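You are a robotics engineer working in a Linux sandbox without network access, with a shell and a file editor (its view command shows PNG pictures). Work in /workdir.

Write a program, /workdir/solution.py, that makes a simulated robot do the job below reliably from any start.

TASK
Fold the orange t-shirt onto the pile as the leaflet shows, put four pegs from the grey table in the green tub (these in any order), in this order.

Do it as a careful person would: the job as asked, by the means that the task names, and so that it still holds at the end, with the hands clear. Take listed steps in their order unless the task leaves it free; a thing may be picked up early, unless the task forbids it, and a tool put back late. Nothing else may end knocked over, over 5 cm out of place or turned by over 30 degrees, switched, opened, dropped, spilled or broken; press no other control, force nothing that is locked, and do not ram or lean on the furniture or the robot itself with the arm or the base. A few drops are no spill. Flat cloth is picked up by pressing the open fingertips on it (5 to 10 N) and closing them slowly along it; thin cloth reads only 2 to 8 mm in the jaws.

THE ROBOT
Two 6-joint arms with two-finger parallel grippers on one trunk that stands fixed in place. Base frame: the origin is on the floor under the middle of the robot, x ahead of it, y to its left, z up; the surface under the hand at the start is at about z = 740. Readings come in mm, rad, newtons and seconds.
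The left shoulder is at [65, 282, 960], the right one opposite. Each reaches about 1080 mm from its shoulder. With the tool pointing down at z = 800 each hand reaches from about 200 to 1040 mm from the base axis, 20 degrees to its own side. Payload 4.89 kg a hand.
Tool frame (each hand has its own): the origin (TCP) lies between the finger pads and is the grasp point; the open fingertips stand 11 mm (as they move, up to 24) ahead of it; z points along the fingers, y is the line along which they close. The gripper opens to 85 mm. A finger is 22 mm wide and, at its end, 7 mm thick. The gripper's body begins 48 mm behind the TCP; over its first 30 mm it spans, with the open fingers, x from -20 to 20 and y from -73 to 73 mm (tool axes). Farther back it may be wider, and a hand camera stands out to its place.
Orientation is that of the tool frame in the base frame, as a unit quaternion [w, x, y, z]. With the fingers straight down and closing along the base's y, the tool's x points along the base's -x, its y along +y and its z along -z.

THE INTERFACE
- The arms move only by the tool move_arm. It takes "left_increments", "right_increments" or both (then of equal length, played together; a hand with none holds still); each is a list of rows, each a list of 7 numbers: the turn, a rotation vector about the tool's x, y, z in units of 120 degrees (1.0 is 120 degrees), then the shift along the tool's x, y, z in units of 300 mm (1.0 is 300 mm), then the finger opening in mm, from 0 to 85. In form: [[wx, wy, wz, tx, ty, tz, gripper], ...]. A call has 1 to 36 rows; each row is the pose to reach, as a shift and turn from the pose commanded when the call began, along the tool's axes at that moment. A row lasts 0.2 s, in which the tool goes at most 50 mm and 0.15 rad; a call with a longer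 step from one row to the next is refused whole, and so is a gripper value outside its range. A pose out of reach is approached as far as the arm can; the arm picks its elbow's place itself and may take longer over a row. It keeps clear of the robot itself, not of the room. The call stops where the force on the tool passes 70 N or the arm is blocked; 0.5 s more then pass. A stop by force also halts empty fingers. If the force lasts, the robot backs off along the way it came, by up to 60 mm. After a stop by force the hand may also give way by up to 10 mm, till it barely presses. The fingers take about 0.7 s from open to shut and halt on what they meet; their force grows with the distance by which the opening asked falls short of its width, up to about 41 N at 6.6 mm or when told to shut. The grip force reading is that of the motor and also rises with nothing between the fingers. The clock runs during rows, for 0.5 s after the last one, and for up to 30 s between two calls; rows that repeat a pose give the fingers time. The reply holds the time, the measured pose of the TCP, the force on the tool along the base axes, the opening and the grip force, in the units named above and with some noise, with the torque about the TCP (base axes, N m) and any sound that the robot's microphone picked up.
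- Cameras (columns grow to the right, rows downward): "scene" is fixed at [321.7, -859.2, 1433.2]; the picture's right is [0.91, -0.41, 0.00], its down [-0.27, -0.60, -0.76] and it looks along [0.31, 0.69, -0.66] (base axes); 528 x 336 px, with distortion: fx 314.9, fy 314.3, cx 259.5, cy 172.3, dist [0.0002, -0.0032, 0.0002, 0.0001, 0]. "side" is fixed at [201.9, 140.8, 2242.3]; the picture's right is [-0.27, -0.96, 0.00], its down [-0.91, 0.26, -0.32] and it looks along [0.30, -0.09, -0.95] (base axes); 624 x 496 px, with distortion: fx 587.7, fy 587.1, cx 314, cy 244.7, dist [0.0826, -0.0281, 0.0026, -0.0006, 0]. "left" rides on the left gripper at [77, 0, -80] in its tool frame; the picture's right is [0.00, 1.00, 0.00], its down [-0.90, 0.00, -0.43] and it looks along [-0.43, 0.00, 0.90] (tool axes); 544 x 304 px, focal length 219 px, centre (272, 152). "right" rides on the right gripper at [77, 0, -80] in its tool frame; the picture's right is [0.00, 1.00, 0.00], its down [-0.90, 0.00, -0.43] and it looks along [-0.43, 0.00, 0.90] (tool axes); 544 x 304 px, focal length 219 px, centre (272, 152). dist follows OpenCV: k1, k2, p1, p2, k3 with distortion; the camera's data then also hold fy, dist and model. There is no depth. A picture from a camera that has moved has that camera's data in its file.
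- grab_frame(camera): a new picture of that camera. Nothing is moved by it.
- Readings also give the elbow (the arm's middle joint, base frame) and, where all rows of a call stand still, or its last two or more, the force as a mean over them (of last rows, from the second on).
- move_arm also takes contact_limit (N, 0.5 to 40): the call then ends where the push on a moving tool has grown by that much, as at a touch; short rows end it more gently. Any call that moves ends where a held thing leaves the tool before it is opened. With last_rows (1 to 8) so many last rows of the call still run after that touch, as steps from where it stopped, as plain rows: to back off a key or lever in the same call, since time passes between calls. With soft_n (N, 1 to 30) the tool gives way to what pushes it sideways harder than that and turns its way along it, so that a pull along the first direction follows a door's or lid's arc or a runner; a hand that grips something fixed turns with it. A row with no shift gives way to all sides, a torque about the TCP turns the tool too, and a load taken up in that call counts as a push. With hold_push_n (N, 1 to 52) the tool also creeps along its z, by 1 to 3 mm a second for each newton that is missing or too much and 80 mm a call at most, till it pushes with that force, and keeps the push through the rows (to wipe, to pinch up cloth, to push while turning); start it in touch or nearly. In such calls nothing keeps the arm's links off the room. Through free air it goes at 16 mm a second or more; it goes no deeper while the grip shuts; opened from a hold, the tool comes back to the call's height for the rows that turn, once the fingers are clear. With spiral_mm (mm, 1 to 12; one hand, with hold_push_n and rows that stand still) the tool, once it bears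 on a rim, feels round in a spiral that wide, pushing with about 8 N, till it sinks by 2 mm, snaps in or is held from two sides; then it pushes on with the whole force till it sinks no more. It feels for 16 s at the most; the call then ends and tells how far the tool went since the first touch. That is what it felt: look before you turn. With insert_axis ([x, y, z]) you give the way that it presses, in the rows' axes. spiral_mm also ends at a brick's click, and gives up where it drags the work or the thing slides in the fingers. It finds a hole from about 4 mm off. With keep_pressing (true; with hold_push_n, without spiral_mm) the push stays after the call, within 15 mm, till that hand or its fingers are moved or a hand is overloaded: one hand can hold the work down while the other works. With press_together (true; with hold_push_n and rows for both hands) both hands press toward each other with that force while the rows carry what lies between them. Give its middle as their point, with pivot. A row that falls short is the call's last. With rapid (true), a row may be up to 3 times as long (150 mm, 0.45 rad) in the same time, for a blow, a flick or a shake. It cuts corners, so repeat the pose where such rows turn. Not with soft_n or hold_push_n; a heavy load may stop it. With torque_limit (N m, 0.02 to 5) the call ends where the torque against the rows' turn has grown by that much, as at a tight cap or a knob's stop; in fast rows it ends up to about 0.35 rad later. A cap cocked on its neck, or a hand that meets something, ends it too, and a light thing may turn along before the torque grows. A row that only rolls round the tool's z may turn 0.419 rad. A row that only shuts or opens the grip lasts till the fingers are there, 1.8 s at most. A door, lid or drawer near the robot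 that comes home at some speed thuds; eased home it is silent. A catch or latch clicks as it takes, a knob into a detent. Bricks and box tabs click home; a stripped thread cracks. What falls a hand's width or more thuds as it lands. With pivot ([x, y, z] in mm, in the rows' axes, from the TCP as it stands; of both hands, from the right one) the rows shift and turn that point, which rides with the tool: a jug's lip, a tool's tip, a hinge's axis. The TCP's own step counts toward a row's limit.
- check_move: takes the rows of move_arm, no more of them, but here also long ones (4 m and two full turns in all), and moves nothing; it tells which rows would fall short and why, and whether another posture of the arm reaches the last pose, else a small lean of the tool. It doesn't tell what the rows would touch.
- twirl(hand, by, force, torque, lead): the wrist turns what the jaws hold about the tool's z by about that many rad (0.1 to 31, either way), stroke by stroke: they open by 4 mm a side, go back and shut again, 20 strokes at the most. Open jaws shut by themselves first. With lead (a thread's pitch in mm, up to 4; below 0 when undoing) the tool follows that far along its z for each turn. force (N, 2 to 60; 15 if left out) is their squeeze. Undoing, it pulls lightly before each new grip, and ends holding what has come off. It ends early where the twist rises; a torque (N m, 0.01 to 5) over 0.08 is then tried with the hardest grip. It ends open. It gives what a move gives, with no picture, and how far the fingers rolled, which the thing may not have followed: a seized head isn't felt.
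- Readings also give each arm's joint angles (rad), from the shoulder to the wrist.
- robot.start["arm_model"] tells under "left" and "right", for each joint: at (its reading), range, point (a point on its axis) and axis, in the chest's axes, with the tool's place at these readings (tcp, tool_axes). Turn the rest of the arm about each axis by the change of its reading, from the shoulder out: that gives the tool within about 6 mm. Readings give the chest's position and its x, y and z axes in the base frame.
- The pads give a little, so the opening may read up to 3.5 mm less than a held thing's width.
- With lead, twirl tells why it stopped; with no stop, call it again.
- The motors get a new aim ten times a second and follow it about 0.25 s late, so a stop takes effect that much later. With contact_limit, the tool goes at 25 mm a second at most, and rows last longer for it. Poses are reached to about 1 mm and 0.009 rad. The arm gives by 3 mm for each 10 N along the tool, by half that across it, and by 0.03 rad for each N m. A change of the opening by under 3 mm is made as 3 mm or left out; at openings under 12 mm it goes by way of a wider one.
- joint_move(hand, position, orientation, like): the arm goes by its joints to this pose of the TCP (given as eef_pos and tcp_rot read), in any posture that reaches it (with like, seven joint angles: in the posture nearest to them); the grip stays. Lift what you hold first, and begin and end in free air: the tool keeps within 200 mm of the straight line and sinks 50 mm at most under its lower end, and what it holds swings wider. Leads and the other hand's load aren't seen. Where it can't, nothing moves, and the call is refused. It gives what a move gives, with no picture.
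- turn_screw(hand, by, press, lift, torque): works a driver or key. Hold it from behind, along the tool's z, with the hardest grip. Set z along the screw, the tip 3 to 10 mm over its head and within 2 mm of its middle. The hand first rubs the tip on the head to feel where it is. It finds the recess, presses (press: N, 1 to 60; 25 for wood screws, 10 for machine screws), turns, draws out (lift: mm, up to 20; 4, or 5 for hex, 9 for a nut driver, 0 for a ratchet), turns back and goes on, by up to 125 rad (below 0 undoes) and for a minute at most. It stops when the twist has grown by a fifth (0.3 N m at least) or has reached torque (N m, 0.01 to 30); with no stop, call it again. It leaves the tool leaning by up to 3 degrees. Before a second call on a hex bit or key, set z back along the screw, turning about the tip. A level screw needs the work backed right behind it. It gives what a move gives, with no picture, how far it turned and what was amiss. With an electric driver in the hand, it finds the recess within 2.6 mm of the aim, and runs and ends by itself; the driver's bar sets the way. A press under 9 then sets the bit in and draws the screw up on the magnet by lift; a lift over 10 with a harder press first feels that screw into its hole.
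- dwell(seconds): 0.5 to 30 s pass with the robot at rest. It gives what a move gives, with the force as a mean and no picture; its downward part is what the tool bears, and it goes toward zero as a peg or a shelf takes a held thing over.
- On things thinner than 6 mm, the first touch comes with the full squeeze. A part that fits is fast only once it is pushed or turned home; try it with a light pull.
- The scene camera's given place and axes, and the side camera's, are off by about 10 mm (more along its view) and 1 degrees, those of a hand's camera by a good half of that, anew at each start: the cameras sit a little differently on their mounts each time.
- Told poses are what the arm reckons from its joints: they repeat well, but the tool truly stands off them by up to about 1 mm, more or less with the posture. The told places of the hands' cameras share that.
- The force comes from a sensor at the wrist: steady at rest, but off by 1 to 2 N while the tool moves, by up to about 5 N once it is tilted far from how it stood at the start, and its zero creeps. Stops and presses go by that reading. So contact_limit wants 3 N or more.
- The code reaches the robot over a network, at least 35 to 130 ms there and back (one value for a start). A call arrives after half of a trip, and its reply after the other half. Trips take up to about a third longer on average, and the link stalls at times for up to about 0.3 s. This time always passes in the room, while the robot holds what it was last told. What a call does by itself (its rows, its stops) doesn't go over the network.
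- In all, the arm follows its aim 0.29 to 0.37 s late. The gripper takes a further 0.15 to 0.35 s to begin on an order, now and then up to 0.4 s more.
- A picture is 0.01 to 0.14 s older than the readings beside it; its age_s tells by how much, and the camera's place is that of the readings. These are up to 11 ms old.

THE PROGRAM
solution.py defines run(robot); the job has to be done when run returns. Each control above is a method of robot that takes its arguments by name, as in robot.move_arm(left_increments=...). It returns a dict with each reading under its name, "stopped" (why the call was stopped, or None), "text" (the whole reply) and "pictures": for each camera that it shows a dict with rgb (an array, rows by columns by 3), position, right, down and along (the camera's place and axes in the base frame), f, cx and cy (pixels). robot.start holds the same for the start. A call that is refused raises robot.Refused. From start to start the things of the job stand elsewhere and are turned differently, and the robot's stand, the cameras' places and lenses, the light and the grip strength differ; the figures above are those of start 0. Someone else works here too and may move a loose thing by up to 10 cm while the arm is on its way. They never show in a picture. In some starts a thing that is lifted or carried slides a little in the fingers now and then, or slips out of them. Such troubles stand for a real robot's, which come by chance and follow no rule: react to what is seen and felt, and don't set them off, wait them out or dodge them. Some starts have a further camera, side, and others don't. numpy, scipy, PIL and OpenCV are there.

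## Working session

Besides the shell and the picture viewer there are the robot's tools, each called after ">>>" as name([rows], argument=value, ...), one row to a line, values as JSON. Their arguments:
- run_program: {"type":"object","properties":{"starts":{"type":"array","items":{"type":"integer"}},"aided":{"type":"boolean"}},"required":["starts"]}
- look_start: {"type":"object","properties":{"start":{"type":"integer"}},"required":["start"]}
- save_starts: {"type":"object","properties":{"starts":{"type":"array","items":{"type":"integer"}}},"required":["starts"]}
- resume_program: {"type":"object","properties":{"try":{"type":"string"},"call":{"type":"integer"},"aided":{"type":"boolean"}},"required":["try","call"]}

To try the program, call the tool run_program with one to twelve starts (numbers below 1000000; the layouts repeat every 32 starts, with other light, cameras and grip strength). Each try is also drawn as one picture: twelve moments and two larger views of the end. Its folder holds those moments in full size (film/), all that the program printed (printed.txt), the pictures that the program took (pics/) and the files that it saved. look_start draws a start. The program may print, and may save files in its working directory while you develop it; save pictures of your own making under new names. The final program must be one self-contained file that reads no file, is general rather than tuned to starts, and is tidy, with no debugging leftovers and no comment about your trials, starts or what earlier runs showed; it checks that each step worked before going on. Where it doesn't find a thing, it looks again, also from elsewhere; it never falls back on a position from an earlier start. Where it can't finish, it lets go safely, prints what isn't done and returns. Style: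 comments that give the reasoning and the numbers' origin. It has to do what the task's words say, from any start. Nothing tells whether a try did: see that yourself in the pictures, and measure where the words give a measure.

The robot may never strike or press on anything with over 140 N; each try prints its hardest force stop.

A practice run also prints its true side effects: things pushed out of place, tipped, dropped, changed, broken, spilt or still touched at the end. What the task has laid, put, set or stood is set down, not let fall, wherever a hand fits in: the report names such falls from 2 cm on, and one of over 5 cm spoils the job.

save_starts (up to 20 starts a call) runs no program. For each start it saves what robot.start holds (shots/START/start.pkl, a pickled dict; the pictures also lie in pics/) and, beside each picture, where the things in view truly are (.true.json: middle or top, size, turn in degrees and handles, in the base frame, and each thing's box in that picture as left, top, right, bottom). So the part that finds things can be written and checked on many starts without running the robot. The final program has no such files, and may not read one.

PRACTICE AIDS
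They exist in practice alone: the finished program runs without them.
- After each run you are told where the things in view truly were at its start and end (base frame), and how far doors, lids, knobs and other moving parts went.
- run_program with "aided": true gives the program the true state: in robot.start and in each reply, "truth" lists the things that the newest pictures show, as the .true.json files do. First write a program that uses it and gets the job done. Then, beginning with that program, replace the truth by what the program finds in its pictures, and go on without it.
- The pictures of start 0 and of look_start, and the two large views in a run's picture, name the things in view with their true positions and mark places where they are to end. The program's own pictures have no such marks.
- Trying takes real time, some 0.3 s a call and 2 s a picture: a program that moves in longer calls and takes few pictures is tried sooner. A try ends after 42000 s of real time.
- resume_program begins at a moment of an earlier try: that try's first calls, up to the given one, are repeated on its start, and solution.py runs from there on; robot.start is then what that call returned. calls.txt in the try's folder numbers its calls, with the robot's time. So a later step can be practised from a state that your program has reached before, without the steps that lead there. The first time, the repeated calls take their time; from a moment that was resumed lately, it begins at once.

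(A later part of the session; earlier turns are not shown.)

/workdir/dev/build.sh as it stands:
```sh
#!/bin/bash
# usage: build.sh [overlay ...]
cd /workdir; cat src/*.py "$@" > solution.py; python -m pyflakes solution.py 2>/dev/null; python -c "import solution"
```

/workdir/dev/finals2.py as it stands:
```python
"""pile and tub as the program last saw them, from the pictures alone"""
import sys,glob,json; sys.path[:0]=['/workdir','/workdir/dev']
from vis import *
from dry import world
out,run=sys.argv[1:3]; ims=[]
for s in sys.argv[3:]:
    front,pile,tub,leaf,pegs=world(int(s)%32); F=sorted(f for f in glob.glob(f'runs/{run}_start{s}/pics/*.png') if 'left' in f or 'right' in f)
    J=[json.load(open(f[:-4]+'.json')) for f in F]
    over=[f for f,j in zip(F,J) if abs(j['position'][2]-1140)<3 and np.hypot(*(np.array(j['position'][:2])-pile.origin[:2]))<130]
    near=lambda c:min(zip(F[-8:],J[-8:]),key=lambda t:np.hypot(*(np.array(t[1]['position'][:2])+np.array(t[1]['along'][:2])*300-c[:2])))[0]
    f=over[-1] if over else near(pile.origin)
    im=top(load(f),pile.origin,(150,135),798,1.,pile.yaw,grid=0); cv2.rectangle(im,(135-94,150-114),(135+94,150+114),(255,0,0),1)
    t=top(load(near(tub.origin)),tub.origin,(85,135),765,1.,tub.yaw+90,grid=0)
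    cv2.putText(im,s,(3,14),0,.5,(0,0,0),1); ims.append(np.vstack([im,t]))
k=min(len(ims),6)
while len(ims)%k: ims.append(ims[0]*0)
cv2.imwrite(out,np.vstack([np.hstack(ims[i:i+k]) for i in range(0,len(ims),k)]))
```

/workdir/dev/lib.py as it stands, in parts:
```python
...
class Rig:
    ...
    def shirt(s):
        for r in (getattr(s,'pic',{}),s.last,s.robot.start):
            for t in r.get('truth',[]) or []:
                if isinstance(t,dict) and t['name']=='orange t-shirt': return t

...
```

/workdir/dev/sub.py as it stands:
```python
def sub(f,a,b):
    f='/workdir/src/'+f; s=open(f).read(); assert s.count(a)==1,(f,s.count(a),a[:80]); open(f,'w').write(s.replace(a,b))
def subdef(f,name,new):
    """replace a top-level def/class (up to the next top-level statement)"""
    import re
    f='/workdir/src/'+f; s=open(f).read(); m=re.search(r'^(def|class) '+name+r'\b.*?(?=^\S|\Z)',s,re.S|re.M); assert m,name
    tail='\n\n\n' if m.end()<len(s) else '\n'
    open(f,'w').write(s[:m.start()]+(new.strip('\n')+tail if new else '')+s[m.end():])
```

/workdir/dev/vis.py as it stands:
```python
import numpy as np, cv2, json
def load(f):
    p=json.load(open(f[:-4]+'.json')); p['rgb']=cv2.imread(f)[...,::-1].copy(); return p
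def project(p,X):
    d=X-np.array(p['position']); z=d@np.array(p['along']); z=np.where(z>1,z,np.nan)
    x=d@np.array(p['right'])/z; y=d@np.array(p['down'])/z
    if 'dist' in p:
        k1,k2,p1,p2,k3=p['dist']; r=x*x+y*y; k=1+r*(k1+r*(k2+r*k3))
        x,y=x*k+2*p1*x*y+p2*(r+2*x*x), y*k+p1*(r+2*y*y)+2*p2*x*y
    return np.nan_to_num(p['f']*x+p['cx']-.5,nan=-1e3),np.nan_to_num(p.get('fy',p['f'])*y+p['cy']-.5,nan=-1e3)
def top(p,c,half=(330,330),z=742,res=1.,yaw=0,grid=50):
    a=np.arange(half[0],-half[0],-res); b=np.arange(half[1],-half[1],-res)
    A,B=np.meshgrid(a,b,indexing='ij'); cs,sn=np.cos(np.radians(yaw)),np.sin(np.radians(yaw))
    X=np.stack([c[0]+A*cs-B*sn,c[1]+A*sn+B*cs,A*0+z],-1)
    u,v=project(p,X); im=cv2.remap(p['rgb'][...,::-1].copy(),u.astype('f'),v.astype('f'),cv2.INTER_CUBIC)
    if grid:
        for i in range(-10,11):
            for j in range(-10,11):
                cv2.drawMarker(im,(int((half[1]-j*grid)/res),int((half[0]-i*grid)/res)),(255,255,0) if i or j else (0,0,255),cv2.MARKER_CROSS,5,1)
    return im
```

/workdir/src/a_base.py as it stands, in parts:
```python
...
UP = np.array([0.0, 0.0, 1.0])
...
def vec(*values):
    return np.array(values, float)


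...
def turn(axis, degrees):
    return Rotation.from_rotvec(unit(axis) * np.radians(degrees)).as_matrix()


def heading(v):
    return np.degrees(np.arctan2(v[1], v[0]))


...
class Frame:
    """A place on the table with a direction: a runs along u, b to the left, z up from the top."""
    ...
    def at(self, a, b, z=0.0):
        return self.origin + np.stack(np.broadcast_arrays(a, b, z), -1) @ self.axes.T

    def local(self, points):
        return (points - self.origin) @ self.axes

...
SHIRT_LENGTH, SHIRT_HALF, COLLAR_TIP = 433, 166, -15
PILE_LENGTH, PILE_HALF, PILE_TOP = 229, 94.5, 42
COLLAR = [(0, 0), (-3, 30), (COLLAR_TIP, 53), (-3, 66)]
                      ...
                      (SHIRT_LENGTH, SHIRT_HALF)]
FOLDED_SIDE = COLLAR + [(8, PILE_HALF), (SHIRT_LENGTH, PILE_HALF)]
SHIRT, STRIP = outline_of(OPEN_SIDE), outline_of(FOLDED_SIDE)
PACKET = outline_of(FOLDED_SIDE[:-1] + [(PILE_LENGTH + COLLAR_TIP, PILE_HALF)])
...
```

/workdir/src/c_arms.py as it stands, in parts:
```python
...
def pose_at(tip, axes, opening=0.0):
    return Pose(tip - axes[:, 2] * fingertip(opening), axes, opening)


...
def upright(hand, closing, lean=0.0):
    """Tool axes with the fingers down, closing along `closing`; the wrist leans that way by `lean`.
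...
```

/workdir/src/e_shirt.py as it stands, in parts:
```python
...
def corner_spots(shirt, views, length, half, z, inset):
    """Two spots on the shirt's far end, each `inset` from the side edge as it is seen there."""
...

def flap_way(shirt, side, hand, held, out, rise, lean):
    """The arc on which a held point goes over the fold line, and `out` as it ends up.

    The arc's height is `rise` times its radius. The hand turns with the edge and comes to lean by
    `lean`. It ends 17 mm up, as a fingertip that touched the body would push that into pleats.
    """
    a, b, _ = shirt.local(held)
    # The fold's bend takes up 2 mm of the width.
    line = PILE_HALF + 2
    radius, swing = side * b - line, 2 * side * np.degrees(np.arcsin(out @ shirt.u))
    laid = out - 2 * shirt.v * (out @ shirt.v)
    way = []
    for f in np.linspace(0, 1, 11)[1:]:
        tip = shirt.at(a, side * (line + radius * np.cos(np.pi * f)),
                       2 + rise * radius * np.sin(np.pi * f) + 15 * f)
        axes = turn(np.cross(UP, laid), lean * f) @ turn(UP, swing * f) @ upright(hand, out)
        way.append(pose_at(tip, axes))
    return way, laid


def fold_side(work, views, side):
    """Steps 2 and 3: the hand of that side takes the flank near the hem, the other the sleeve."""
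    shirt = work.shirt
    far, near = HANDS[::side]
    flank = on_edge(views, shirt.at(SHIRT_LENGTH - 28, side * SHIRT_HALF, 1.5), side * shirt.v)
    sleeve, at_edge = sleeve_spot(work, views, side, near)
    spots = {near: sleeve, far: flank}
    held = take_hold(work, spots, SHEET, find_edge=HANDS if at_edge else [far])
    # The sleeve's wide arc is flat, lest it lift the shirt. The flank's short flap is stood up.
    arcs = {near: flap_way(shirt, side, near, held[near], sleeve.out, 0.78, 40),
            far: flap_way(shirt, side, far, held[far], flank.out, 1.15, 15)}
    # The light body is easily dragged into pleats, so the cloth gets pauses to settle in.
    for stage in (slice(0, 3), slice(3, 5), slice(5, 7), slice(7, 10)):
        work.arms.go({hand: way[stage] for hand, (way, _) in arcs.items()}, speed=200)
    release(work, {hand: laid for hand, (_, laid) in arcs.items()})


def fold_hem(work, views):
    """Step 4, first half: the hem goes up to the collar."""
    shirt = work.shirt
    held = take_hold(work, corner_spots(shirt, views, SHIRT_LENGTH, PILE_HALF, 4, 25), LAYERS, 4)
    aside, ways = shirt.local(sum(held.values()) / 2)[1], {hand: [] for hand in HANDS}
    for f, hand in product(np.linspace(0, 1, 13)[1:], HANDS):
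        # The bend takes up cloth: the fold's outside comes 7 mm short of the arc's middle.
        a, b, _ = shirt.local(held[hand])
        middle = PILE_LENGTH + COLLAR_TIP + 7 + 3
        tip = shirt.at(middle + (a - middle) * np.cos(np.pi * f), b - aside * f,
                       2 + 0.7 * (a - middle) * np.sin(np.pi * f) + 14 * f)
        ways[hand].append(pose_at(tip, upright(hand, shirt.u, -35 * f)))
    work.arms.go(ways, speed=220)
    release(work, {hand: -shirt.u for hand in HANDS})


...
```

View /tmp/m.png

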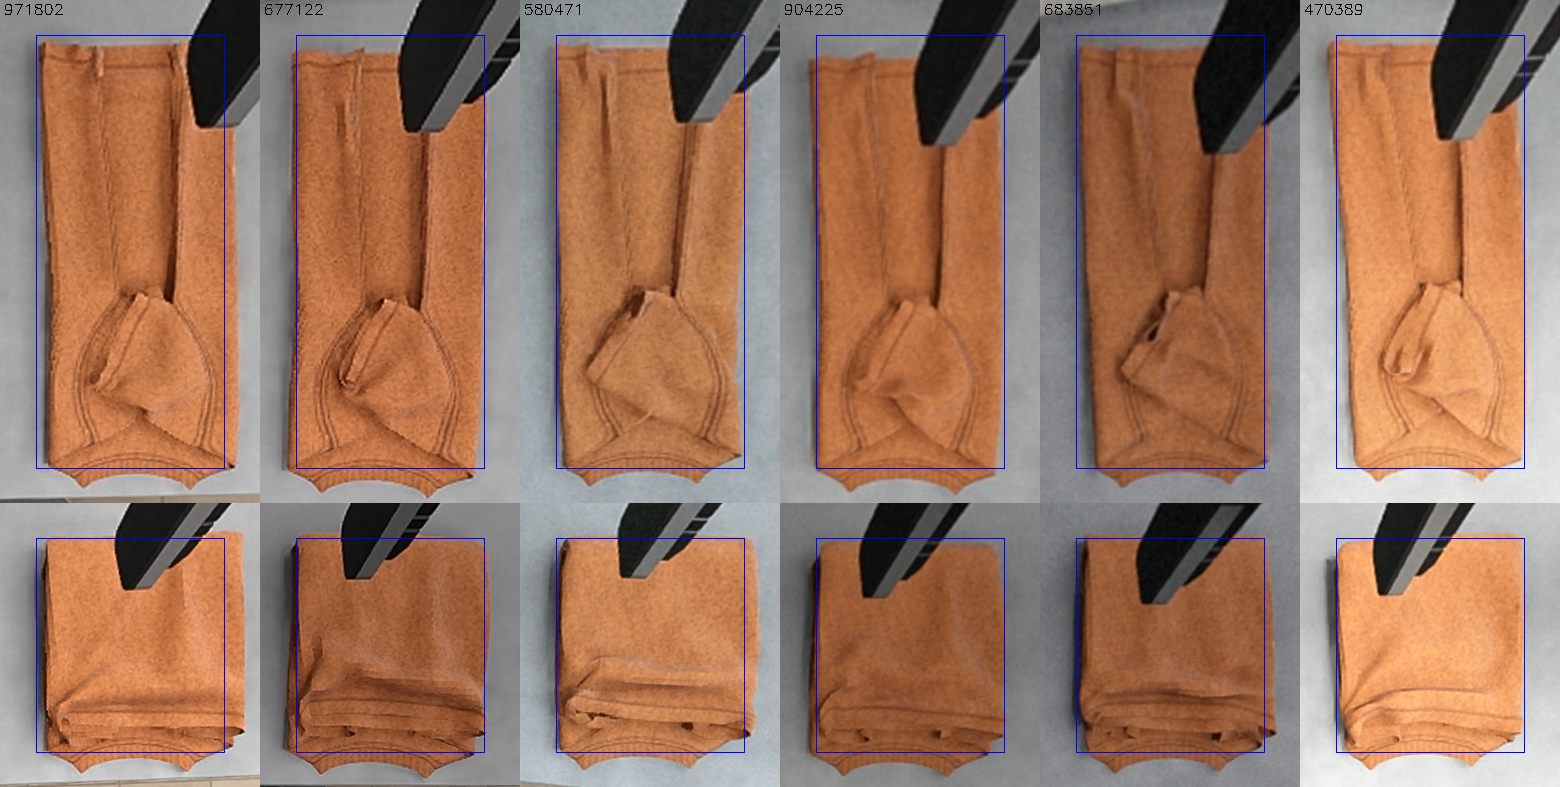

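```bash
cd /workdir; cp -r src dev/src_038; python - <<'EOF'
import sys; sys.path.insert(0,'dev')
from sub import *
sub('a_base.py','''FOLDED_SIDE = COLLAR + [(8, PILE_HALF), (SHIRT_LENGTH, PILE_HALF)]
''','''# The sides are folded in a little farther at the hem. That end is tucked under the chest, and as
# it widens by some 10 mm a side while the packet hangs, it would show there otherwise.
HEM_HALF = PILE_HALF - 9
FOLDED_SIDE = COLLAR + [(8, PILE_HALF), (SHIRT_LENGTH, HEM_HALF)]
''')
subdef('e_shirt.py','flap_way','''
def flap_way(line, hand, held, out, rise, lean):
    """The arc on which a held point goes over the fold `line`, and `out` as it ends up.

    The arc's height is `rise` times its radius. The hand turns with the edge and comes to lean by
    `lean`. It ends 17 mm up, as a fingertip that touched the body would push that into pleats.
    """
    a, b, _ = line.local(held)
    swing = 2 * np.sign(b) * np.degrees(np.arcsin(out @ line.u))
    laid = out - 2 * line.v * (out @ line.v)
    way = []
    for f in np.linspace(0, 1, 11)[1:]:
        tip = line.at(a, b * np.cos(np.pi * f), 2 + rise * abs(b) * np.sin(np.pi * f) + 15 * f)
        axes = turn(np.cross(UP, laid), lean * f) @ turn(UP, swing * f) @ upright(hand, out)
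        way.append(pose_at(tip, axes))
    return way, laid
''')
sub('e_shirt.py','''    # The sleeve's wide arc is flat, lest it lift the shirt. The flank's short flap is stood up.
    arcs = {near: flap_way(shirt, side, near, held[near], sleeve.out, 0.78, 40),
            far: flap_way(shirt, side, far, held[far], flank.out, 1.15, 15)}
''','''    # The fold's bend takes up width: 2 mm at the hem, 8 mm at the shoulder with its sleeve.
    top, bottom = shirt.at(vec(0, SHIRT_LENGTH), side * vec(PILE_HALF + 8, HEM_HALF + 2))
    line = Frame(top, heading(bottom - top))
    # The sleeve's wide arc is flat, lest it lift the shirt. The flank's short flap is stood up.
    arcs = {near: flap_way(line, near, held[near], sleeve.out, 0.78, 40),
            far: flap_way(line, far, held[far], flank.out, 1.15, 15)}
''')
sub('e_shirt.py','corner_spots(shirt, views, SHIRT_LENGTH, PILE_HALF, 4, 25)','corner_spots(shirt, views, SHIRT_LENGTH, HEM_HALF, 4, 22)')
EOF
dev/build.sh; cat dev/dryall.sh; sed -n 1,200p dev/dry.py | head -120
```

```text
#!/bin/bash
cd /workdir; export OMP_NUM_THREADS=1 OPENBLAS_NUM_THREADS=1
L=${@:-$(seq 0 31)}; echo $L | tr ' ' '\n' | xargs -P2 -n2 python dev/dry.py > /tmp/dry.txt 2>&1; sort -n /tmp/dry.txt | cut -c1-330
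"""fake robot: kinematics, flat rendering and a state machine for the cloth"""
import sys,pickle,io,contextlib,os,traceback; sys.path[:0]=['/workdir','/workdir/dev']
import numpy as np, cv2
from scipy.spatial.transform import Rotation as Rot
import solution as S, lib
from solution import Frame, vec, TABLE
from truth import truth
LEAF=pickle.load(open('/workdir/dev/leaf.pkl','rb')) if os.path.exists('/workdir/dev/leaf.pkl') else {}
def world(i):
    T=truth(i); F=lib.true_frame(T); front=Frame(F.o,F.yaw)
    p=sorted(lib.truth_of(T,'folded t-shirt'),key=lambda t:-t['centre'][2])
    pile=Frame(p[0]['centre'],p[0]['yaw']+90) if p else front.moved(170,-385,-5)
    t=lib.truth_of(T,'green tub')[0]
    leaf=Frame(LEAF[i][:2],LEAF[i][2]) if i in LEAF else front.moved(490,0 if i not in (8,12,27) else -60)
    return front,pile,Frame(t['centre'],t['yaw']),leaf,[Frame(p['centre'],p['yaw']) for p in lib.truth_of(T,'peg')]
LAST={}; _pp=S.pinch_poses
def pp(spots,*a): LAST.update(spots); return _pp(spots,*a)
S.pinch_poses=pp
def body_gap(h,q):
    p,r=S.arm_shape(h,q); n=len(p)//10
    return (np.hypot(np.maximum(p[:,0]-174,0),np.maximum(p[:,2]-791,0))-r).reshape(10,n)[:,3:].min()
class Fake:
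    class Refused(Exception): pass
    def __init__(s,i):
        s.start=pickle.load(open(f'/workdir/shots/{i}/start.pkl','rb')); s.r=dict(s.start); s.r['stopped']=None; s.r['text']=''
        s.front,s.pile,s.tub,s.leaf,s.pegs=world(i); s.shirt=s.front.moved(433,0,180); s.stage=0; s.shape=S.SHIRT; s.z=1.5
        s.n=0; s.rows=0; s.pics=0; s.log={}; s.hold={h:None for h in S.HANDS}; s.pose={h:S.Pose(vec(*s.r[h+'_eef_pos']),lib.qmat(s.r[h+'_tcp_rot']),85.) for h in S.HANDS}
        s.notes=[]; s.mkroom()
    def mkroom(s):
        w=S.Workplace.__new__(S.Workplace); w.pegs=[]; w.farthest=0; w.pile,w.tub,w.leaflet,w.pile_top=s.pile,s.tub,s.leaf,42
        d=w.room().data; d=d[(S.depth_in(S.TUB,s.tub,d)<5)]; s.room=S.cKDTree(d[d[:,0]<d[:,0].max()-.1])
    def where(s):
        n=[f.name for f in traceback.extract_stack() if f.filename.endswith('solution.py')]
        return '.'.join(x[:9] for x in n if x not in('run','go','fold_shirt','clear_pegs','move_peg'))
    def note(s,k,v): s.log[k]=min(s.log.get(k,(999,'')),(round(v),s.where()))
    def move_arm(s,left_increments=None,right_increments=None,**kw):
        s.n+=1; rows={h:r for h,r in (('left',left_increments),('right',right_increments)) if r}; p0=dict(s.pose); k=3 if kw.get('rapid') else 1
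        n=len(next(iter(rows.values()))); assert n<=36 and all(len(r)==n for r in rows.values()); s.rows+=n+3
        for j in range(n):
            for h in rows:
                r=rows[h][j]; a=p0[h]; q=S.Pose(a.place+a.axes@np.array(r[3:6])*300,a.axes@Rot.from_rotvec(np.array(r[:3])*np.radians(120)).as_matrix(),r[6]); o=s.pose[h]
                assert np.linalg.norm(q.place-o.place)<=50*k and Rot.from_matrix(q.axes.T@o.axes).magnitude()<=.15*k,(s.n,h,'step')
                s.pose[h]=q; s.note('reach',S.spare_reach(h,q)); bg=body_gap(h,q); bg<30 and s.note('B'+s.where().replace('attempt.','')[-22:],bg)
                if 'slide_pil' in s.where() and 'travel' not in s.where() and q.tip[2]<TABLE+20:
                    ab=s.pile.local(q.tip)[:2]; pen=vec(124.5,104.5)-abs(ab); k_=np.argmin(pen)
                    if pen.min()>0:
                        d=np.eye(2)[k_]*-np.sign(ab)*pen; s.pile=s.pile.moved(*d); s.slid=getattr(s,'slid',0)+d; s.most=max(getattr(s,'most',d),s.slid,key=np.linalg.norm); s.mkroom(); s.note('pushtilt',-S.tilt(q))
                        if s.stage==5: s.shirt=s.pile.moved(99.5,0,180)
                else: s.note('room',S.clearance(s.room,h,q if isinstance(s.hold[h],tuple) else q._replace(opening=max(q.opening,.1))))
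                _,_,ahead,left=S.arm_plane(h,q); e=np.cross(q.axes[:,2],left); roll=np.degrees(np.arctan2(np.cross(-e,q.axes[:,0])@q.axes[:,2],-e@q.axes[:,0])); s.note('roll',175-abs(roll))
                if q.opening<1 and s.hold[h] is None:
                    if 'hold_push_n' in kw: s.hold[h]='cloth'; s.note('pinchlean',-S.tilt(q)); o_=LAST[h].out; yz=np.degrees(np.arcsin(S.outward(q,o_)[2])); (abs(q.axes[2,0])>.1 or yz>-1 or (s.stage in(1,2) and abs(o_@s.shirt.u)>.7)) and s.notes.append(f"{s.stage}{h[0]}{np.degrees(np.arcsin(q.axes[2,0])):.0f}/{yz:.0f}{'U' if s.stage in(1,2) and abs(o_@s.shirt.u)>.7 else ''}")
                    for p in s.pegs:
                        if np.linalg.norm(p.origin-q.tip)<25 and s.hold[h] is None and 'hold_push_n' not in kw: s.hold[h]=(p,q); S.tilt(q)>8 and s.notes.append(f"P{h[0]}{S.tilt(q):.0f}")
                    if isinstance(s.hold[h],tuple): s.pegs.remove(s.hold[h][0])
            H=[h for h in S.HANDS if s.hold[h]=='cloth']
            if len(H)==2 or (H and s.stage==4):
                if s.stage==4:
                    s.note('laylean',-max(S.tilt(s.pose[h]) for h in H))
                    s.note('far',-s.pile.local(s.pose['right'].tip)[0]); s.aside=len(H)
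                if all(s.pose[h].opening>10 for h in H):
                    s.hold={h:None for h in S.HANDS}; s.stage+=1; mid=(s.pose['left'].tip+s.pose['right'].tip)/2
                    if s.stage==1: s.shirt=s.front.moved(-8,s.front.local(mid)[1]); s.notes.append(f"shift{s.front.local(mid)[1]:.0f}")
                    if s.stage==2: s.shape=S.outline_of(S.OPEN_SIDE,S.FOLDED_SIDE); s.z=3
                    if s.stage==3: s.shape=S.STRIP
                    if s.stage==4: s.shape=S.PACKET; s.z=9
                    if s.stage==5: s.shirt=s.pile.moved(99.5,0,180); s.z=54; s.aside==1 and s.notes.append('ONE')
            for h in rows:
                if isinstance(s.hold[h],tuple) and s.pose[h].opening>20:
                    p,g=s.hold[h]; q=s.pose[h]; M=q.axes@g.axes.T; s.pegs.append(Frame(q.tip+M@(p.origin-g.tip),S.heading(M@p.u))); s.hold[h]=None
            s.note('gap',S.gap(s.pose))
        for h in rows:
            q=s.pose[h]; x=Rot.from_matrix(q.axes).as_quat(); s.r[h+'_eef_pos']=list(q.place); s.r[h+'_tcp_rot']=[x[3],*x[:3]]
            s.r[h+'_grip_width']=q.opening if s.hold[h] is None else 6. if s.hold[h]=='cloth' else 14.
        return dict(s.r)
    def grab_frame(s,camera):
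        s.pics+=1; q=s.pose[camera]; ax=q.axes@S.CAMERA_AXES; pos=q.place+q.axes@S.CAMERA; im=np.full((304*2,544*2,3),150,np.uint8)
        def poly(P,c):
            d=(P-pos)@ax
            c2=[]
            for p,n in zip(d,np.roll(d,-1,0)):
                if p[2]>20: c2.append(p)
                if (p[2]>20)!=(n[2]>20): c2.append(p+(n-p)*(20-p[2])/(n[2]-p[2]))
            if len(c2)<3: return
            d=np.array(c2)
            cv2.fillPoly(im,[np.round((d[:,:2]/d[:,2:]*438+(543.5,303.5))*8).astype(np.int32)],c,shift=3)
        O=(225,118,58)
        if s.stage<5: poly(s.shirt.at(*s.shape.T,s.z),O)
        if s.stage==0: poly(s.shirt.at(*(S.PILE*.4+(170,0)).T,2),(230,230,230))
        for z in (0,34): poly(s.pile.at(*S.PILE.T,z),(70,110,170))
        if s.stage==5: poly(s.shirt.at(*s.shape.T,s.z),O)
        for z in (0,20,40,55): poly(s.tub.at(*(S.TUB*(.86+.14*z/55)).T,z),(50,120,50))
        for p in s.pegs: poly(p.at(*S.PEG.T,8),(190,155,105))
        face=lambda b,z:s.leaf.at(.51*np.array(z),b,z)
        poly(face([-210,210,210,-210],[0,0,265,265]),(235,235,235))
        for b,w in zip((165,82,0,-82,-165),(33,26,14,14,14)): poly(face([b-w,b+w,b+w,b-w],[145,145,185,185]),O)
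        r={}; r['pictures']={camera:dict(rgb=cv2.resize(im,(544,304),interpolation=cv2.INTER_AREA),position=pos,right=ax[:,0],down=ax[:,1],along=ax[:,2],f=219,cx=272,cy=152)}
        return r
if __name__=='__main__':
    for i in map(int,sys.argv[1:]):
        f=Fake(i); out=io.StringIO()
        with contextlib.redirect_stdout(out): S.run(f)
        txt=[l for l in out.getvalue().split('\n') if l and 'are off the' not in l and 'is on the pile and the pegs' not in l and not l.startswith('#')]
        bad={k:v if k in('gap','room','reach','roll') else v[0] for k,v in f.log.items() if (k=='far' and v[0]>-150) or v[0]<dict(gap=12,room=4,reach=-4,roll=25,pinchlean=-999,laylean=-45,far=-999,pushtilt=99).get(k,99)}
        print(i,f.n,bad,' '.join(f.notes),f'slid{f.most.round()}/{f.slid.round()}' if hasattr(f,'slid') else '',txt,flush=True)
```

```bash
cd /workdir; cp /tmp/dry.txt /tmp/dry_old.txt 2>/dev/null; timeout 570 dev/dryall.sh | cut -c1-200
```

```text
0 117 {} shift35 Pr10  []
1 117 {'roll': (20, 'pile_shir.attempt.lay_on_pi')} 0r11/-1 shift0  []
2 117 {'Bfold_hem.release': 24} shift0  []
3 117 {} shift0  []
4 126 {'laylean': -55} shift-0 Pl14  []
5 117 {'reach': (-5, 'attempt.fold_hem.take_hold')} shift0  []
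6 117 {'room': (-4, 'attempt.turn_face.spread.release'), 'B_face.spread.take_hold': 15, 'Bfold_hem': 15, 'Bfold_hem.release': 15} 0r6/-3 shift-20  []
7 122 {} shift20  []
8 126 {} shift-30 Pl22  []
9 117 {} shift40 Pl10 Pr10  []
10 118 {} shift-30 Pr15  []
11 129 {'room': (1, 'put_in_tu.set_down'), 'roll': (19, 'pile_shir.slide_pil'), 'gap': (3, 'attempt.turn_face.spread.take_hold'), 'B_face.spread.take_hold': 18, 'Bfold_hem': 15, 'Bfold_hem.release': 1
12 117 {'room': (1, 'put_in_tu.set_down')} shift25  []
13 117 {} shift25  []
14 126 {} shift0 Pl15  []
15 126 {} shift65 3r-7/-4 Pl20  []
16 117 {} shift-0 3r-12/-2  []
17 117 {'room': (1, 'attempt.turn_face.spread.release')} shift20  []
18 117 {} shift-0 Pr42  []
19 118 {} shift5  []
20 117 {} shift45  []
21 117 {'room': (0, 'attempt.turn_face.spread.release')} shift-5 1r-2/-3U 3l-7/-3 3r-21/1  []
22 126 {} shift-20 Pl10  []
23 118 {'reach': (-5, 'attempt.fold_hem.take_hold'), 'room': (2, 'attempt.fold_side.take_hold')} shift-20 1r-1/-3U 3r-19/0  []
24 117 {} shift10 1r-10/-3U 3r-25/0 Pr35  []
25 118 {'room': (-1, 'attempt.turn_face.spread.release')} 0l6/-2 shift0  []
26 128 {'pushtilt': -25, 'laylean': -49} shift-35 Pr10 slid[-130.    0.]/[0. 0.] []
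27 117 {} shift5  []
28 117 {} shift30  []
29 117 {} shift-5 Pr16  []
30 118 {} shift-5 Pr15  []
31 128 {'room': (2, 'attempt.turn_face.spread.release'), 'pushtilt': -25, 'laylean': -52} shift0 2l6/-1 slid[-110.    0.]/[0. 0.] []
```

```bash
cd /workdir; grep -E '^(15|16|21|23|24|5) ' /tmp/dry_old.txt | cut -c1-200
```

```text
5 117 {} shift0  []
15 126 {} shift65 3r-6/-4 Pl20  []
16 117 {} shift-0 3r-12/-2  []
21 117 {'room': (0, 'attempt.turn_face.spread.release')} shift-5 1r-2/-3U 3l-7/-3 3r-21/1  []
23 118 {'reach': (-5, 'attempt.fold_hem.take_hold'), 'room': (2, 'attempt.fold_side.take_hold')} shift-20 1r-1/-3U 3r-18/0  []
24 117 {} shift10 1r-10/-3U 3r-25/-0 Pr35  []
```

>>> run_program(starts=[971802,677122,580471,904225,683851,805832,815259,986144,522915,677444,429733,643239])

```text
start 971802: the program ran to its end; ended at 364 s after 196 calls; force stops 0; side effects: none; picture: runs/039_start971802/film.png
truly, at the start (base frame, mm): orange t-shirt middle [656.0, -31.0, 742.0], its own corners (two of the hem, then the upper outer ends) [[422.0, 131.0, 742.0], [428.0, -201.0, 742.0], [775.0, -281.0, 743.0], [766.0, 223.0, 743.0]], the middle of its top edge [859.0, -28.0, 742.0], 100% lying open; peg middle [523.0, 408.0, 748.0], turned 104.0 degrees; green tub top [864.0, 349.0, 743.0], turned -171.0 degrees; peg middle [916.0, -358.0, 748.0], turned -105.0 degrees; peg middle [593.0, 227.0, 748.0], turned -179.0 degrees; peg middle [981.0, -570.0, 748.0], turned 175.0 degrees; folded t-shirt middle [690.0, -465.0, 771.0], turned -106.0 degrees; folded t-shirt middle [686.0, -472.0, 750.0], turned -109.0 degrees
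truly, at the end (base frame, mm): orange t-shirt middle [679.0, -457.0, 794.0], its own corners (two of the hem, then the upper outer ends) [[766.0, -455.0, 792.0], [756.0, -507.0, 786.0], [740.0, -416.0, 795.0], [722.0, -513.0, 804.0]], the middle of its top edge [797.0, -484.0, 783.0], 29% lying open; peg middle [867.0, 331.0, 752.0], turned -171.0 degrees; green tub top [864.0, 349.0, 743.0], turned -171.0 degrees; peg middle [862.0, 365.0, 752.0], turned -170.0 degrees; peg middle [843.0, 347.0, 768.0], turned 58.0 degrees; peg middle [886.0, 352.0, 768.0], turned -125.0 degrees; leaflet middle [1091.0, -158.0, 873.0], turned -88.0 degrees
The shirt's edges (near, far, right, left) are off the pile's by [-3.  5.  3.  1.] mm.
The shirt is on the pile and the pegs are in the tub.

start 677122: the program ran to its end; ended at 327 s after 183 calls; force stops 0; side effects: none; picture: runs/039_start677122/film.png
truly, at the start (base frame, mm): orange t-shirt middle [513.0, -2.0, 742.0], its own corners (two of the hem, then the upper outer ends) [[281.0, 164.0, 742.0], [282.0, -169.0, 742.0], [628.0, -254.0, 743.0], [627.0, 250.0, 743.0]], the middle of its top edge [716.0, -2.0, 742.0], 100% lying open; peg middle [659.0, -370.0, 748.0], turned 27.0 degrees; green tub top [461.0, 428.0, 743.0], turned 17.0 degrees; peg middle [754.0, 523.0, 748.0], turned 157.0 degrees; peg middle [942.0, 390.0, 748.0], turned 10.0 degrees; peg middle [663.0, -514.0, 748.0], turned 87.0 degrees; green tub middle [461.0, 428.0, 767.0], turned 17.0 degrees; leaflet middle [891.0, -62.0, 873.0], turned -82.0 degrees; folded t-shirt middle [420.0, -458.0, 771.0], turned -99.0 degrees; folded t-shirt middle [417.0, -472.0, 750.0], turned -102.0 degrees
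truly, at the end (base frame, mm): orange t-shirt middle [407.0, -456.0, 794.0], its own corners (two of the hem, then the upper outer ends) [[491.0, -438.0, 789.0], [487.0, -499.0, 788.0], [470.0, -419.0, 794.0], [443.0, -506.0, 803.0]], the middle of its top edge [528.0, -478.0, 783.0], 29% lying open; peg middle [466.0, 411.0, 752.0], turned -162.0 degrees; green tub top [461.0, 428.0, 743.0], turned 18.0 degrees; peg middle [456.0, 444.0, 752.0], turned 18.0 degrees; peg middle [437.0, 426.0, 768.0], turned -112.0 degrees; peg middle [478.0, 432.0, 768.0], turned 63.0 degrees; leaflet middle [891.0, -62.0, 873.0], turned -82.0 degrees
The shirt's edges (near, far, right, left) are off the pile's by [ 2.  3.  5. -1.] mm.
The shirt is on the pile and the pegs are in the tub.

start 580471: the program ran to its end; ended at 327 s after 184 calls; force stops 0; side effects: none; picture: runs/039_start580471/film.png
truly, at the start (base frame, mm): orange t-shirt middle [721.0, 70.0, 742.0], its own corners (two of the hem, then the upper outer ends) [[481.0, 224.0, 742.0], [499.0, -108.0, 742.0], [849.0, -176.0, 743.0], [823.0, 328.0, 743.0]], the middle of its top edge [924.0, 81.0, 742.0], 100% lying open; peg middle [611.0, -505.0, 748.0], turned 95.0 degrees; green tub top [646.0, 367.0, 743.0], turned -180.0 degrees; peg middle [906.0, 432.0, 748.0], turned -71.0 degrees; peg middle [947.0, -468.0, 748.0], turned -116.0 degrees; peg middle [734.0, 639.0, 748.0], turned 8.0 degrees; folded t-shirt middle [647.0, -308.0, 771.0], turned -85.0 degrees; green tub middle [646.0, 367.0, 767.0], turned -180.0 degrees; folded t-shirt middle [649.0, -314.0, 750.0], turned -88.0 degrees
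truly, at the end (base frame, mm): orange t-shirt middle [631.0, -310.0, 794.0], its own corners (two of the hem, then the upper outer ends) [[719.0, -265.0, 786.0], [717.0, -342.0, 791.0], [681.0, -259.0, 791.0], [671.0, -353.0, 796.0]], the middle of its top edge [750.0, -298.0, 783.0], 29% lying open; peg middle [645.0, 350.0, 752.0], turned 0.0 degrees; green tub top [646.0, 367.0, 743.0], turned -180.0 degrees; peg middle [646.0, 384.0, 752.0], turned 1.0 degrees; peg middle [623.0, 368.0, 768.0], turned -128.0 degrees; peg middle [666.0, 367.0, 768.0], turned 46.0 degrees; leaflet middle [1082.0, 105.0, 873.0], turned -84.0 degrees
The shirt's edges (near, far, right, left) are off the pile's by [ 6.  1.  5. -1.] mm.
The shirt is on the pile and the pegs are in the tub.

start 904225: the program ran to its end; ended at 329 s after 183 calls; force stops 0; side effects: none; picture: runs/039_start904225/film.png
truly, at the start (base frame, mm): orange t-shirt middle [521.0, -130.0, 742.0], its own corners (two of the hem, then the upper outer ends) [[281.0, 24.0, 742.0], [299.0, -308.0, 742.0], [649.0, -376.0, 743.0], [623.0, 128.0, 743.0]], the middle of its top edge [724.0, -119.0, 742.0], 100% lying open; peg middle [504.0, 470.0, 748.0], turned -23.0 degrees; green tub top [462.0, 285.0, 743.0], turned 52.0 degrees; peg middle [759.0, 191.0, 748.0], turned 170.0 degrees; peg middle [944.0, -542.0, 748.0], turned -14.0 degrees; peg middle [705.0, -484.0, 748.0], turned -162.0 degrees; green tub middle [462.0, 285.0, 767.0], turned 52.0 degrees; leaflet middle [890.0, -141.0, 873.0], turned -97.0 degrees; folded t-shirt middle [422.0, -547.0, 771.0], turned -81.0 degrees; folded t-shirt middle [424.0, -549.0, 750.0], turned -84.0 degrees
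truly, at the end (base frame, mm): orange t-shirt middle [403.0, -550.0, 794.0], its own corners (two of the hem, then the upper outer ends) [[462.0, -520.0, 790.0], [494.0, -593.0, 785.0], [446.0, -499.0, 799.0], [456.0, -594.0, 803.0]], the middle of its top edge [524.0, -527.0, 783.0], 30% lying open; peg middle [477.0, 273.0, 752.0], turned 51.0 degrees; green tub top [463.0, 285.0, 743.0], turned 52.0 degrees; peg middle [452.0, 296.0, 752.0], turned -128.0 degrees; peg middle [448.0, 266.0, 768.0], turned 102.0 degrees; peg middle [477.0, 300.0, 768.0], turned -83.0 degrees; leaflet middle [890.0, -141.0, 873.0], turned -97.0 degrees
The shirt's edges (near, far, right, left) are off the pile's by [ 9. -2.  7.  4.] mm.
The shirt is on the pile and the pegs are in the tub.

start 683851: the program ran to its end; ended at 355 s after 196 calls; force stops 0; side effects: none; picture: runs/039_start683851/film.png
truly, at the start (base frame, mm): orange t-shirt middle [471.0, -229.0, 742.0], its own corners (two of the hem, then the upper outer ends) [[231.0, -75.0, 742.0], [249.0, -408.0, 742.0], [600.0, -474.0, 743.0], [571.0, 30.0, 743.0]], the middle of its top edge [674.0, -217.0, 742.0], 100% lying open; peg middle [885.0, 86.0, 748.0], turned -156.0 degrees; green tub top [447.0, 184.0, 743.0], turned 159.0 degrees; peg middle [314.0, 230.0, 748.0], turned 101.0 degrees; peg middle [761.0, -797.0, 748.0], turned -109.0 degrees; peg middle [642.0, -804.0, 748.0], turned 70.0 degrees; green tub middle [447.0, 184.0, 767.0], turned 159.0 degrees; folded t-shirt middle [376.0, -688.0, 771.0], turned -102.0 degrees; leaflet middle [831.0, -286.0, 873.0], turned -81.0 degrees; folded t-shirt middle [373.0, -700.0, 750.0], turned -104.0 degrees
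truly, at the end (base frame, mm): orange t-shirt middle [372.0, -676.0, 794.0], its own corners (two of the hem, then the upper outer ends) [[468.0, -644.0, 786.0], [454.0, -713.0, 794.0], [431.0, -671.0, 789.0], [415.0, -722.0, 802.0]], the middle of its top edge [487.0, -683.0, 783.0], 29% lying open; peg middle [441.0, 168.0, 752.0], turned 159.0 degrees; green tub top [447.0, 185.0, 743.0], turned 159.0 degrees; peg middle [454.0, 202.0, 752.0], turned 160.0 degrees; peg middle [428.0, 195.0, 768.0], turned -149.0 degrees; peg middle [468.0, 177.0, 768.0], turned 25.0 degrees; leaflet middle [831.0, -286.0, 873.0], turned -81.0 degrees
The shirt's edges (near, far, right, left) are off the pile's by [-2.  1. -1. 12.] mm.
The shirt is on the pile and the pegs are in the tub.

start 805832: the program ran to its end; ended at 349 s after 193 calls; force stops 0; side effects: none; picture: runs/039_start805832/film.png
truly, at the start (base frame, mm): orange t-shirt middle [604.0, -5.0, 742.0], its own corners (two of the hem, then the upper outer ends) [[364.0, 150.0, 742.0], [381.0, -183.0, 742.0], [731.0, -251.0, 743.0], [706.0, 253.0, 743.0]], the middle of its top edge [807.0, 5.0, 742.0], 100% lying open; peg middle [932.0, -349.0, 748.0], turned -156.0 degrees; green tub top [497.0, 339.0, 743.0], turned -161.0 degrees; peg middle [1030.0, 251.0, 748.0], turned -153.0 degrees; peg middle [833.0, -508.0, 748.0], turned -121.0 degrees; peg middle [806.0, 350.0, 748.0], turned -86.0 degrees; green tub middle [497.0, 339.0, 767.0], turned -161.0 degrees; folded t-shirt middle [536.0, -444.0, 771.0], turned -98.0 degrees; folded t-shirt middle [533.0, -458.0, 750.0], turned -101.0 degrees
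truly, at the end (base frame, mm): orange t-shirt middle [520.0, -441.0, 793.0], its own corners (two of the hem, then the upper outer ends) [[610.0, -424.0, 789.0], [599.0, -480.0, 788.0], [580.0, -406.0, 792.0], [549.0, -484.0, 800.0]], the middle of its top edge [638.0, -454.0, 783.0], 29% lying open; peg middle [502.0, 324.0, 752.0], turned 19.0 degrees; green tub top [497.0, 340.0, 743.0], turned -161.0 degrees; peg middle [490.0, 357.0, 752.0], turned -161.0 degrees; peg middle [471.0, 336.0, 768.0], turned 70.0 degrees; peg middle [513.0, 350.0, 768.0], turned -117.0 degrees; leaflet middle [1039.0, -25.0, 873.0], turned -97.0 degrees
The shirt's edges (near, far, right, left) are off the pile's by [ 6. -3.  2.  4.] mm.
The shirt is on the pile and the pegs are in the tub.

start 815259: the program ran to its end; ended at 329 s after 183 calls; force stops 0; side effects: none; picture: runs/039_start815259/film.png
truly, at the start (base frame, mm): orange t-shirt middle [622.0, 47.0, 742.0], its own corners (two of the hem, then the upper outer ends) [[382.0, 201.0, 742.0], [400.0, -132.0, 742.0], [748.0, -197.0, 742.0], [723.0, 305.0, 743.0]], the middle of its top edge [825.0, 58.0, 742.0], 100% lying open; peg middle [808.0, -446.0, 748.0], turned 41.0 degrees; green tub top [548.0, 533.0, 743.0], turned -124.0 degrees; peg middle [570.0, -537.0, 748.0], turned 50.0 degrees; peg middle [889.0, 422.0, 748.0], turned 99.0 degrees; peg middle [919.0, 226.0, 748.0], turned -98.0 degrees; folded t-shirt middle [517.0, -350.0, 771.0], turned -77.0 degrees; folded t-shirt middle [520.0, -352.0, 750.0], turned -80.0 degrees; green tub middle [548.0, 533.0, 767.0], turned -124.0 degrees; leaflet middle [1020.0, -75.0, 873.0], turned -101.0 degrees
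truly, at the end (base frame, mm): orange t-shirt middle [500.0, -352.0, 793.0], its own corners (two of the hem, then the upper outer ends) [[572.0, -282.0, 783.0], [586.0, -373.0, 792.0], [543.0, -299.0, 794.0], [555.0, -387.0, 804.0]], the middle of its top edge [621.0, -320.0, 783.0], 30% lying open; peg middle [564.0, 522.0, 752.0], turned -124.0 degrees; peg middle [534.0, 540.0, 752.0], turned 56.0 degrees; peg middle [536.0, 514.0, 768.0], turned -72.0 degrees; peg middle [561.0, 549.0, 768.0], turned -79.0 degrees; leaflet middle [1020.0, -75.0, 873.0], turned -101.0 degrees
The shirt's edges (near, far, right, left) are off the pile's by [6. 3. 5. 7.] mm.
The shirt is on the pile and the pegs are in the tub.

start 986144: the program ran to its end; ended at 319 s after 183 calls; force stops 0; side effects: none; picture: runs/039_start986144/film.png
truly, at the start (base frame, mm): orange t-shirt middle [646.0, -35.0, 742.0], its own corners (two of the hem, then the upper outer ends) [[408.0, 121.0, 742.0], [423.0, -211.0, 742.0], [771.0, -281.0, 744.0], [750.0, 218.0, 750.0]], the middle of its top edge [848.0, -26.0, 742.0], 100% lying open; peg middle [995.0, -328.0, 748.0], turned 30.0 degrees; green tub top [535.0, 443.0, 743.0], turned 143.0 degrees; peg middle [914.0, 477.0, 748.0], turned -174.0 degrees; peg middle [780.0, 233.0, 748.0], turned -106.0 degrees; peg middle [372.0, -478.0, 748.0], turned 87.0 degrees; green tub middle [535.0, 443.0, 767.0], turned 143.0 degrees; folded t-shirt middle [559.0, -394.0, 771.0], turned -73.0 degrees; folded t-shirt middle [562.0, -398.0, 750.0], turned -75.0 degrees
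truly, at the end (base frame, mm): orange t-shirt middle [550.0, -397.0, 794.0], its own corners (two of the hem, then the upper outer ends) [[617.0, -336.0, 785.0], [643.0, -407.0, 786.0], [587.0, -341.0, 799.0], [610.0, -436.0, 804.0]], the middle of its top edge [667.0, -364.0, 783.0], 29% lying open; peg middle [551.0, 461.0, 752.0], turned -36.0 degrees; green tub top [538.0, 445.0, 743.0], turned 143.0 degrees; peg middle [529.0, 434.0, 752.0], turned 144.0 degrees; peg middle [556.0, 431.0, 768.0], turned 14.0 degrees; peg middle [526.0, 459.0, 768.0], turned -171.0 degrees; leaflet middle [1060.0, -17.0, 873.0], turned -86.0 degrees
The shirt's edges (near, far, right, left) are off the pile's by [-1.  5.  7.  0.] mm.
The shirt is on the pile and the pegs are in the tub.

start 522915: the program ran to its end; ended at 314 s after 183 calls; force stops 0; side effects: none; picture: runs/039_start522915/film.png
truly, at the start (base frame, mm): orange t-shirt middle [644.0, 5.0, 742.0], its own corners (two of the hem, then the upper outer ends) [[404.0, 159.0, 742.0], [422.0, -173.0, 742.0], [772.0, -241.0, 743.0], [745.0, 263.0, 743.0]], the middle of its top edge [847.0, 16.0, 742.0], 100% lying open; peg middle [852.0, -422.0, 748.0], turned -173.0 degrees; green tub top [529.0, 382.0, 743.0], turned -109.0 degrees; peg middle [719.0, 437.0, 748.0], turned -140.0 degrees; peg middle [856.0, -342.0, 748.0], turned 127.0 degrees; peg middle [954.0, 420.0, 748.0], turned 95.0 degrees; green tub middle [529.0, 382.0, 767.0], turned -109.0 degrees; folded t-shirt middle [578.0, -411.0, 771.0], turned -92.0 degrees; folded t-shirt middle [576.0, -422.0, 750.0], turned -95.0 degrees
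truly, at the end (base frame, mm): orange t-shirt middle [561.0, -410.0, 794.0], its own corners (two of the hem, then the upper outer ends) [[648.0, -380.0, 790.0], [648.0, -454.0, 793.0], [600.0, -373.0, 800.0], [605.0, -464.0, 799.0]], the middle of its top edge [678.0, -418.0, 783.0], 28% lying open; peg middle [550.0, 373.0, 752.0], turned 71.0 degrees; green tub top [531.0, 381.0, 743.0], turned -109.0 degrees; peg middle [517.0, 386.0, 752.0], turned 71.0 degrees; peg middle [522.0, 359.0, 768.0], turned 122.0 degrees; peg middle [538.0, 399.0, 768.0], turned 116.0 degrees; leaflet middle [1074.0, 15.0, 873.0], turned -102.0 degrees
The shirt's edges (near, far, right, left) are off the pile's by [ 3. -5.  5.  1.] mm.
The shirt is on the pile and the pegs are in the tub.

start 677444: the program ran to its end; ended at 357 s after 193 calls; force stops 0; side effects: none; picture: runs/039_start677444/film.png
truly, at the start (base frame, mm): orange t-shirt middle [671.0, -30.0, 742.0], its own corners (two of the hem, then the upper outer ends) [[431.0, 124.0, 742.0], [449.0, -208.0, 742.0], [799.0, -276.0, 743.0], [773.0, 228.0, 743.0]], the middle of its top edge [874.0, -19.0, 742.0], 100% lying open; peg middle [885.0, -288.0, 748.0], turned -62.0 degrees; green tub top [593.0, 442.0, 743.0], turned 66.0 degrees; peg middle [712.0, -629.0, 748.0], turned 13.0 degrees; peg middle [1024.0, 353.0, 748.0], turned 60.0 degrees; peg middle [882.0, 514.0, 748.0], turned -68.0 degrees; green tub middle [593.0, 442.0, 767.0], turned 66.0 degrees; folded t-shirt middle [638.0, -449.0, 771.0], turned -88.0 degrees; folded t-shirt middle [638.0, -457.0, 750.0], turned -91.0 degrees
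truly, at the end (base frame, mm): orange t-shirt middle [632.0, -448.0, 794.0], its own corners (two of the hem, then the upper outer ends) [[724.0, -410.0, 791.0], [716.0, -474.0, 789.0], [686.0, -408.0, 795.0], [681.0, -495.0, 798.0]], the middle of its top edge [750.0, -436.0, 783.0], 29% lying open; peg middle [613.0, 434.0, 752.0], turned -114.0 degrees; green tub top [595.0, 441.0, 743.0], turned 65.0 degrees; peg middle [578.0, 441.0, 752.0], turned -115.0 degrees; peg middle [584.0, 420.0, 768.0], turned -61.0 degrees; peg middle [604.0, 458.0, 768.0], turned -70.0 degrees; leaflet middle [1033.0, 20.0, 873.0], turned -86.0 degrees
The shirt's edges (near, far, right, left) are off the pile's by [-5.  4.  3.  4.] mm.
The shirt is on the pile and the pegs are in the tub.

start 429733: the program ran to its end; ended at 320 s after 183 calls; force stops 0; side effects: none; picture: runs/039_start429733/film.png
truly, at the start (base frame, mm): orange t-shirt middle [689.0, -31.0, 742.0], its own corners (two of the hem, then the upper outer ends) [[450.0, 124.0, 742.0], [466.0, -208.0, 742.0], [816.0, -277.0, 743.0], [791.0, 227.0, 743.0]], the middle of its top edge [892.0, -21.0, 742.0], 100% lying open; peg middle [888.0, -570.0, 748.0], turned -164.0 degrees; green tub top [635.0, 358.0, 743.0], turned -13.0 degrees; peg middle [905.0, 282.0, 748.0], turned 152.0 degrees; peg middle [867.0, 429.0, 748.0], turned 173.0 degrees; peg middle [951.0, -442.0, 748.0], turned -117.0 degrees; folded t-shirt middle [613.0, -444.0, 771.0], turned -65.0 degrees; folded t-shirt middle [615.0, -454.0, 750.0], turned -68.0 degrees
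truly, at the end (base frame, mm): orange t-shirt middle [599.0, -451.0, 793.0], its own corners (two of the hem, then the upper outer ends) [[667.0, -399.0, 790.0], [695.0, -454.0, 786.0], [637.0, -387.0, 792.0], [646.0, -470.0, 800.0]], the middle of its top edge [706.0, -394.0, 783.0], 30% lying open; peg middle [633.0, 342.0, 752.0], turned 168.0 degrees; green tub top [636.0, 360.0, 743.0], turned -13.0 degrees; peg middle [640.0, 378.0, 752.0], turned 168.0 degrees; peg middle [615.0, 368.0, 768.0], turned 36.0 degrees; peg middle [654.0, 356.0, 768.0], turned -148.0 degrees; leaflet middle [1074.0, -64.0, 873.0], turned -100.0 degrees
The shirt's edges (near, far, right, left) are off the pile's by [ 4. -1.  6.  2.] mm.
The shirt is on the pile and the pegs are in the tub.

start 643239: the program ran to its end; ended at 343 s after 196 calls; force stops 0; side effects: none; picture: runs/039_start643239/film.png
truly, at the start (base frame, mm): orange t-shirt middle [671.0, -30.0, 742.0], its own corners (two of the hem, then the upper outer ends) [[431.0, 124.0, 742.0], [449.0, -208.0, 742.0], [799.0, -276.0, 743.0], [773.0, 228.0, 743.0]], the middle of its top edge [874.0, -19.0, 742.0], 100% lying open; peg middle [963.0, -566.0, 748.0], turned 39.0 degrees; green tub top [669.0, 388.0, 743.0], turned -93.0 degrees; peg middle [914.0, -403.0, 748.0], turned -36.0 degrees; peg middle [886.0, 223.0, 748.0], turned -161.0 degrees; peg middle [811.0, 358.0, 748.0], turned -25.0 degrees; green tub middle [669.0, 388.0, 767.0], turned -93.0 degrees; folded t-shirt middle [582.0, -411.0, 771.0], turned -81.0 degrees; folded t-shirt middle [585.0, -413.0, 750.0], turned -83.0 degrees
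truly, at the end (base frame, mm): orange t-shirt middle [570.0, -413.0, 794.0], its own corners (two of the hem, then the upper outer ends) [[651.0, -370.0, 791.0], [669.0, -438.0, 786.0], [622.0, -360.0, 798.0], [619.0, -458.0, 801.0]], the middle of its top edge [687.0, -389.0, 783.0], 29% lying open; peg middle [686.0, 390.0, 752.0], turned -90.0 degrees; green tub top [667.0, 388.0, 743.0], turned -93.0 degrees; peg middle [650.0, 391.0, 752.0], turned -93.0 degrees; peg middle [663.0, 368.0, 768.0], turned -41.0 degrees; peg middle [669.0, 410.0, 768.0], turned 132.0 degrees; leaflet middle [1077.0, -101.0, 873.0], turned -77.0 degrees
The shirt's edges (near, far, right, left) are off the pile's by [2. 0. 3. 3.] mm.
The shirt is on the pile and the pegs are in the tub.
```

```bash
cd /workdir; cp solution.py dev/sol_039.py; cat src/*.py | cmp - solution.py && echo clean; python dev/finals2.py /tmp/m.png 039 971802 677122 580471 904225 683851 805832 815259 986144 522915 677444 429733 643239 && echo ok
```

```text
clean
ok
```

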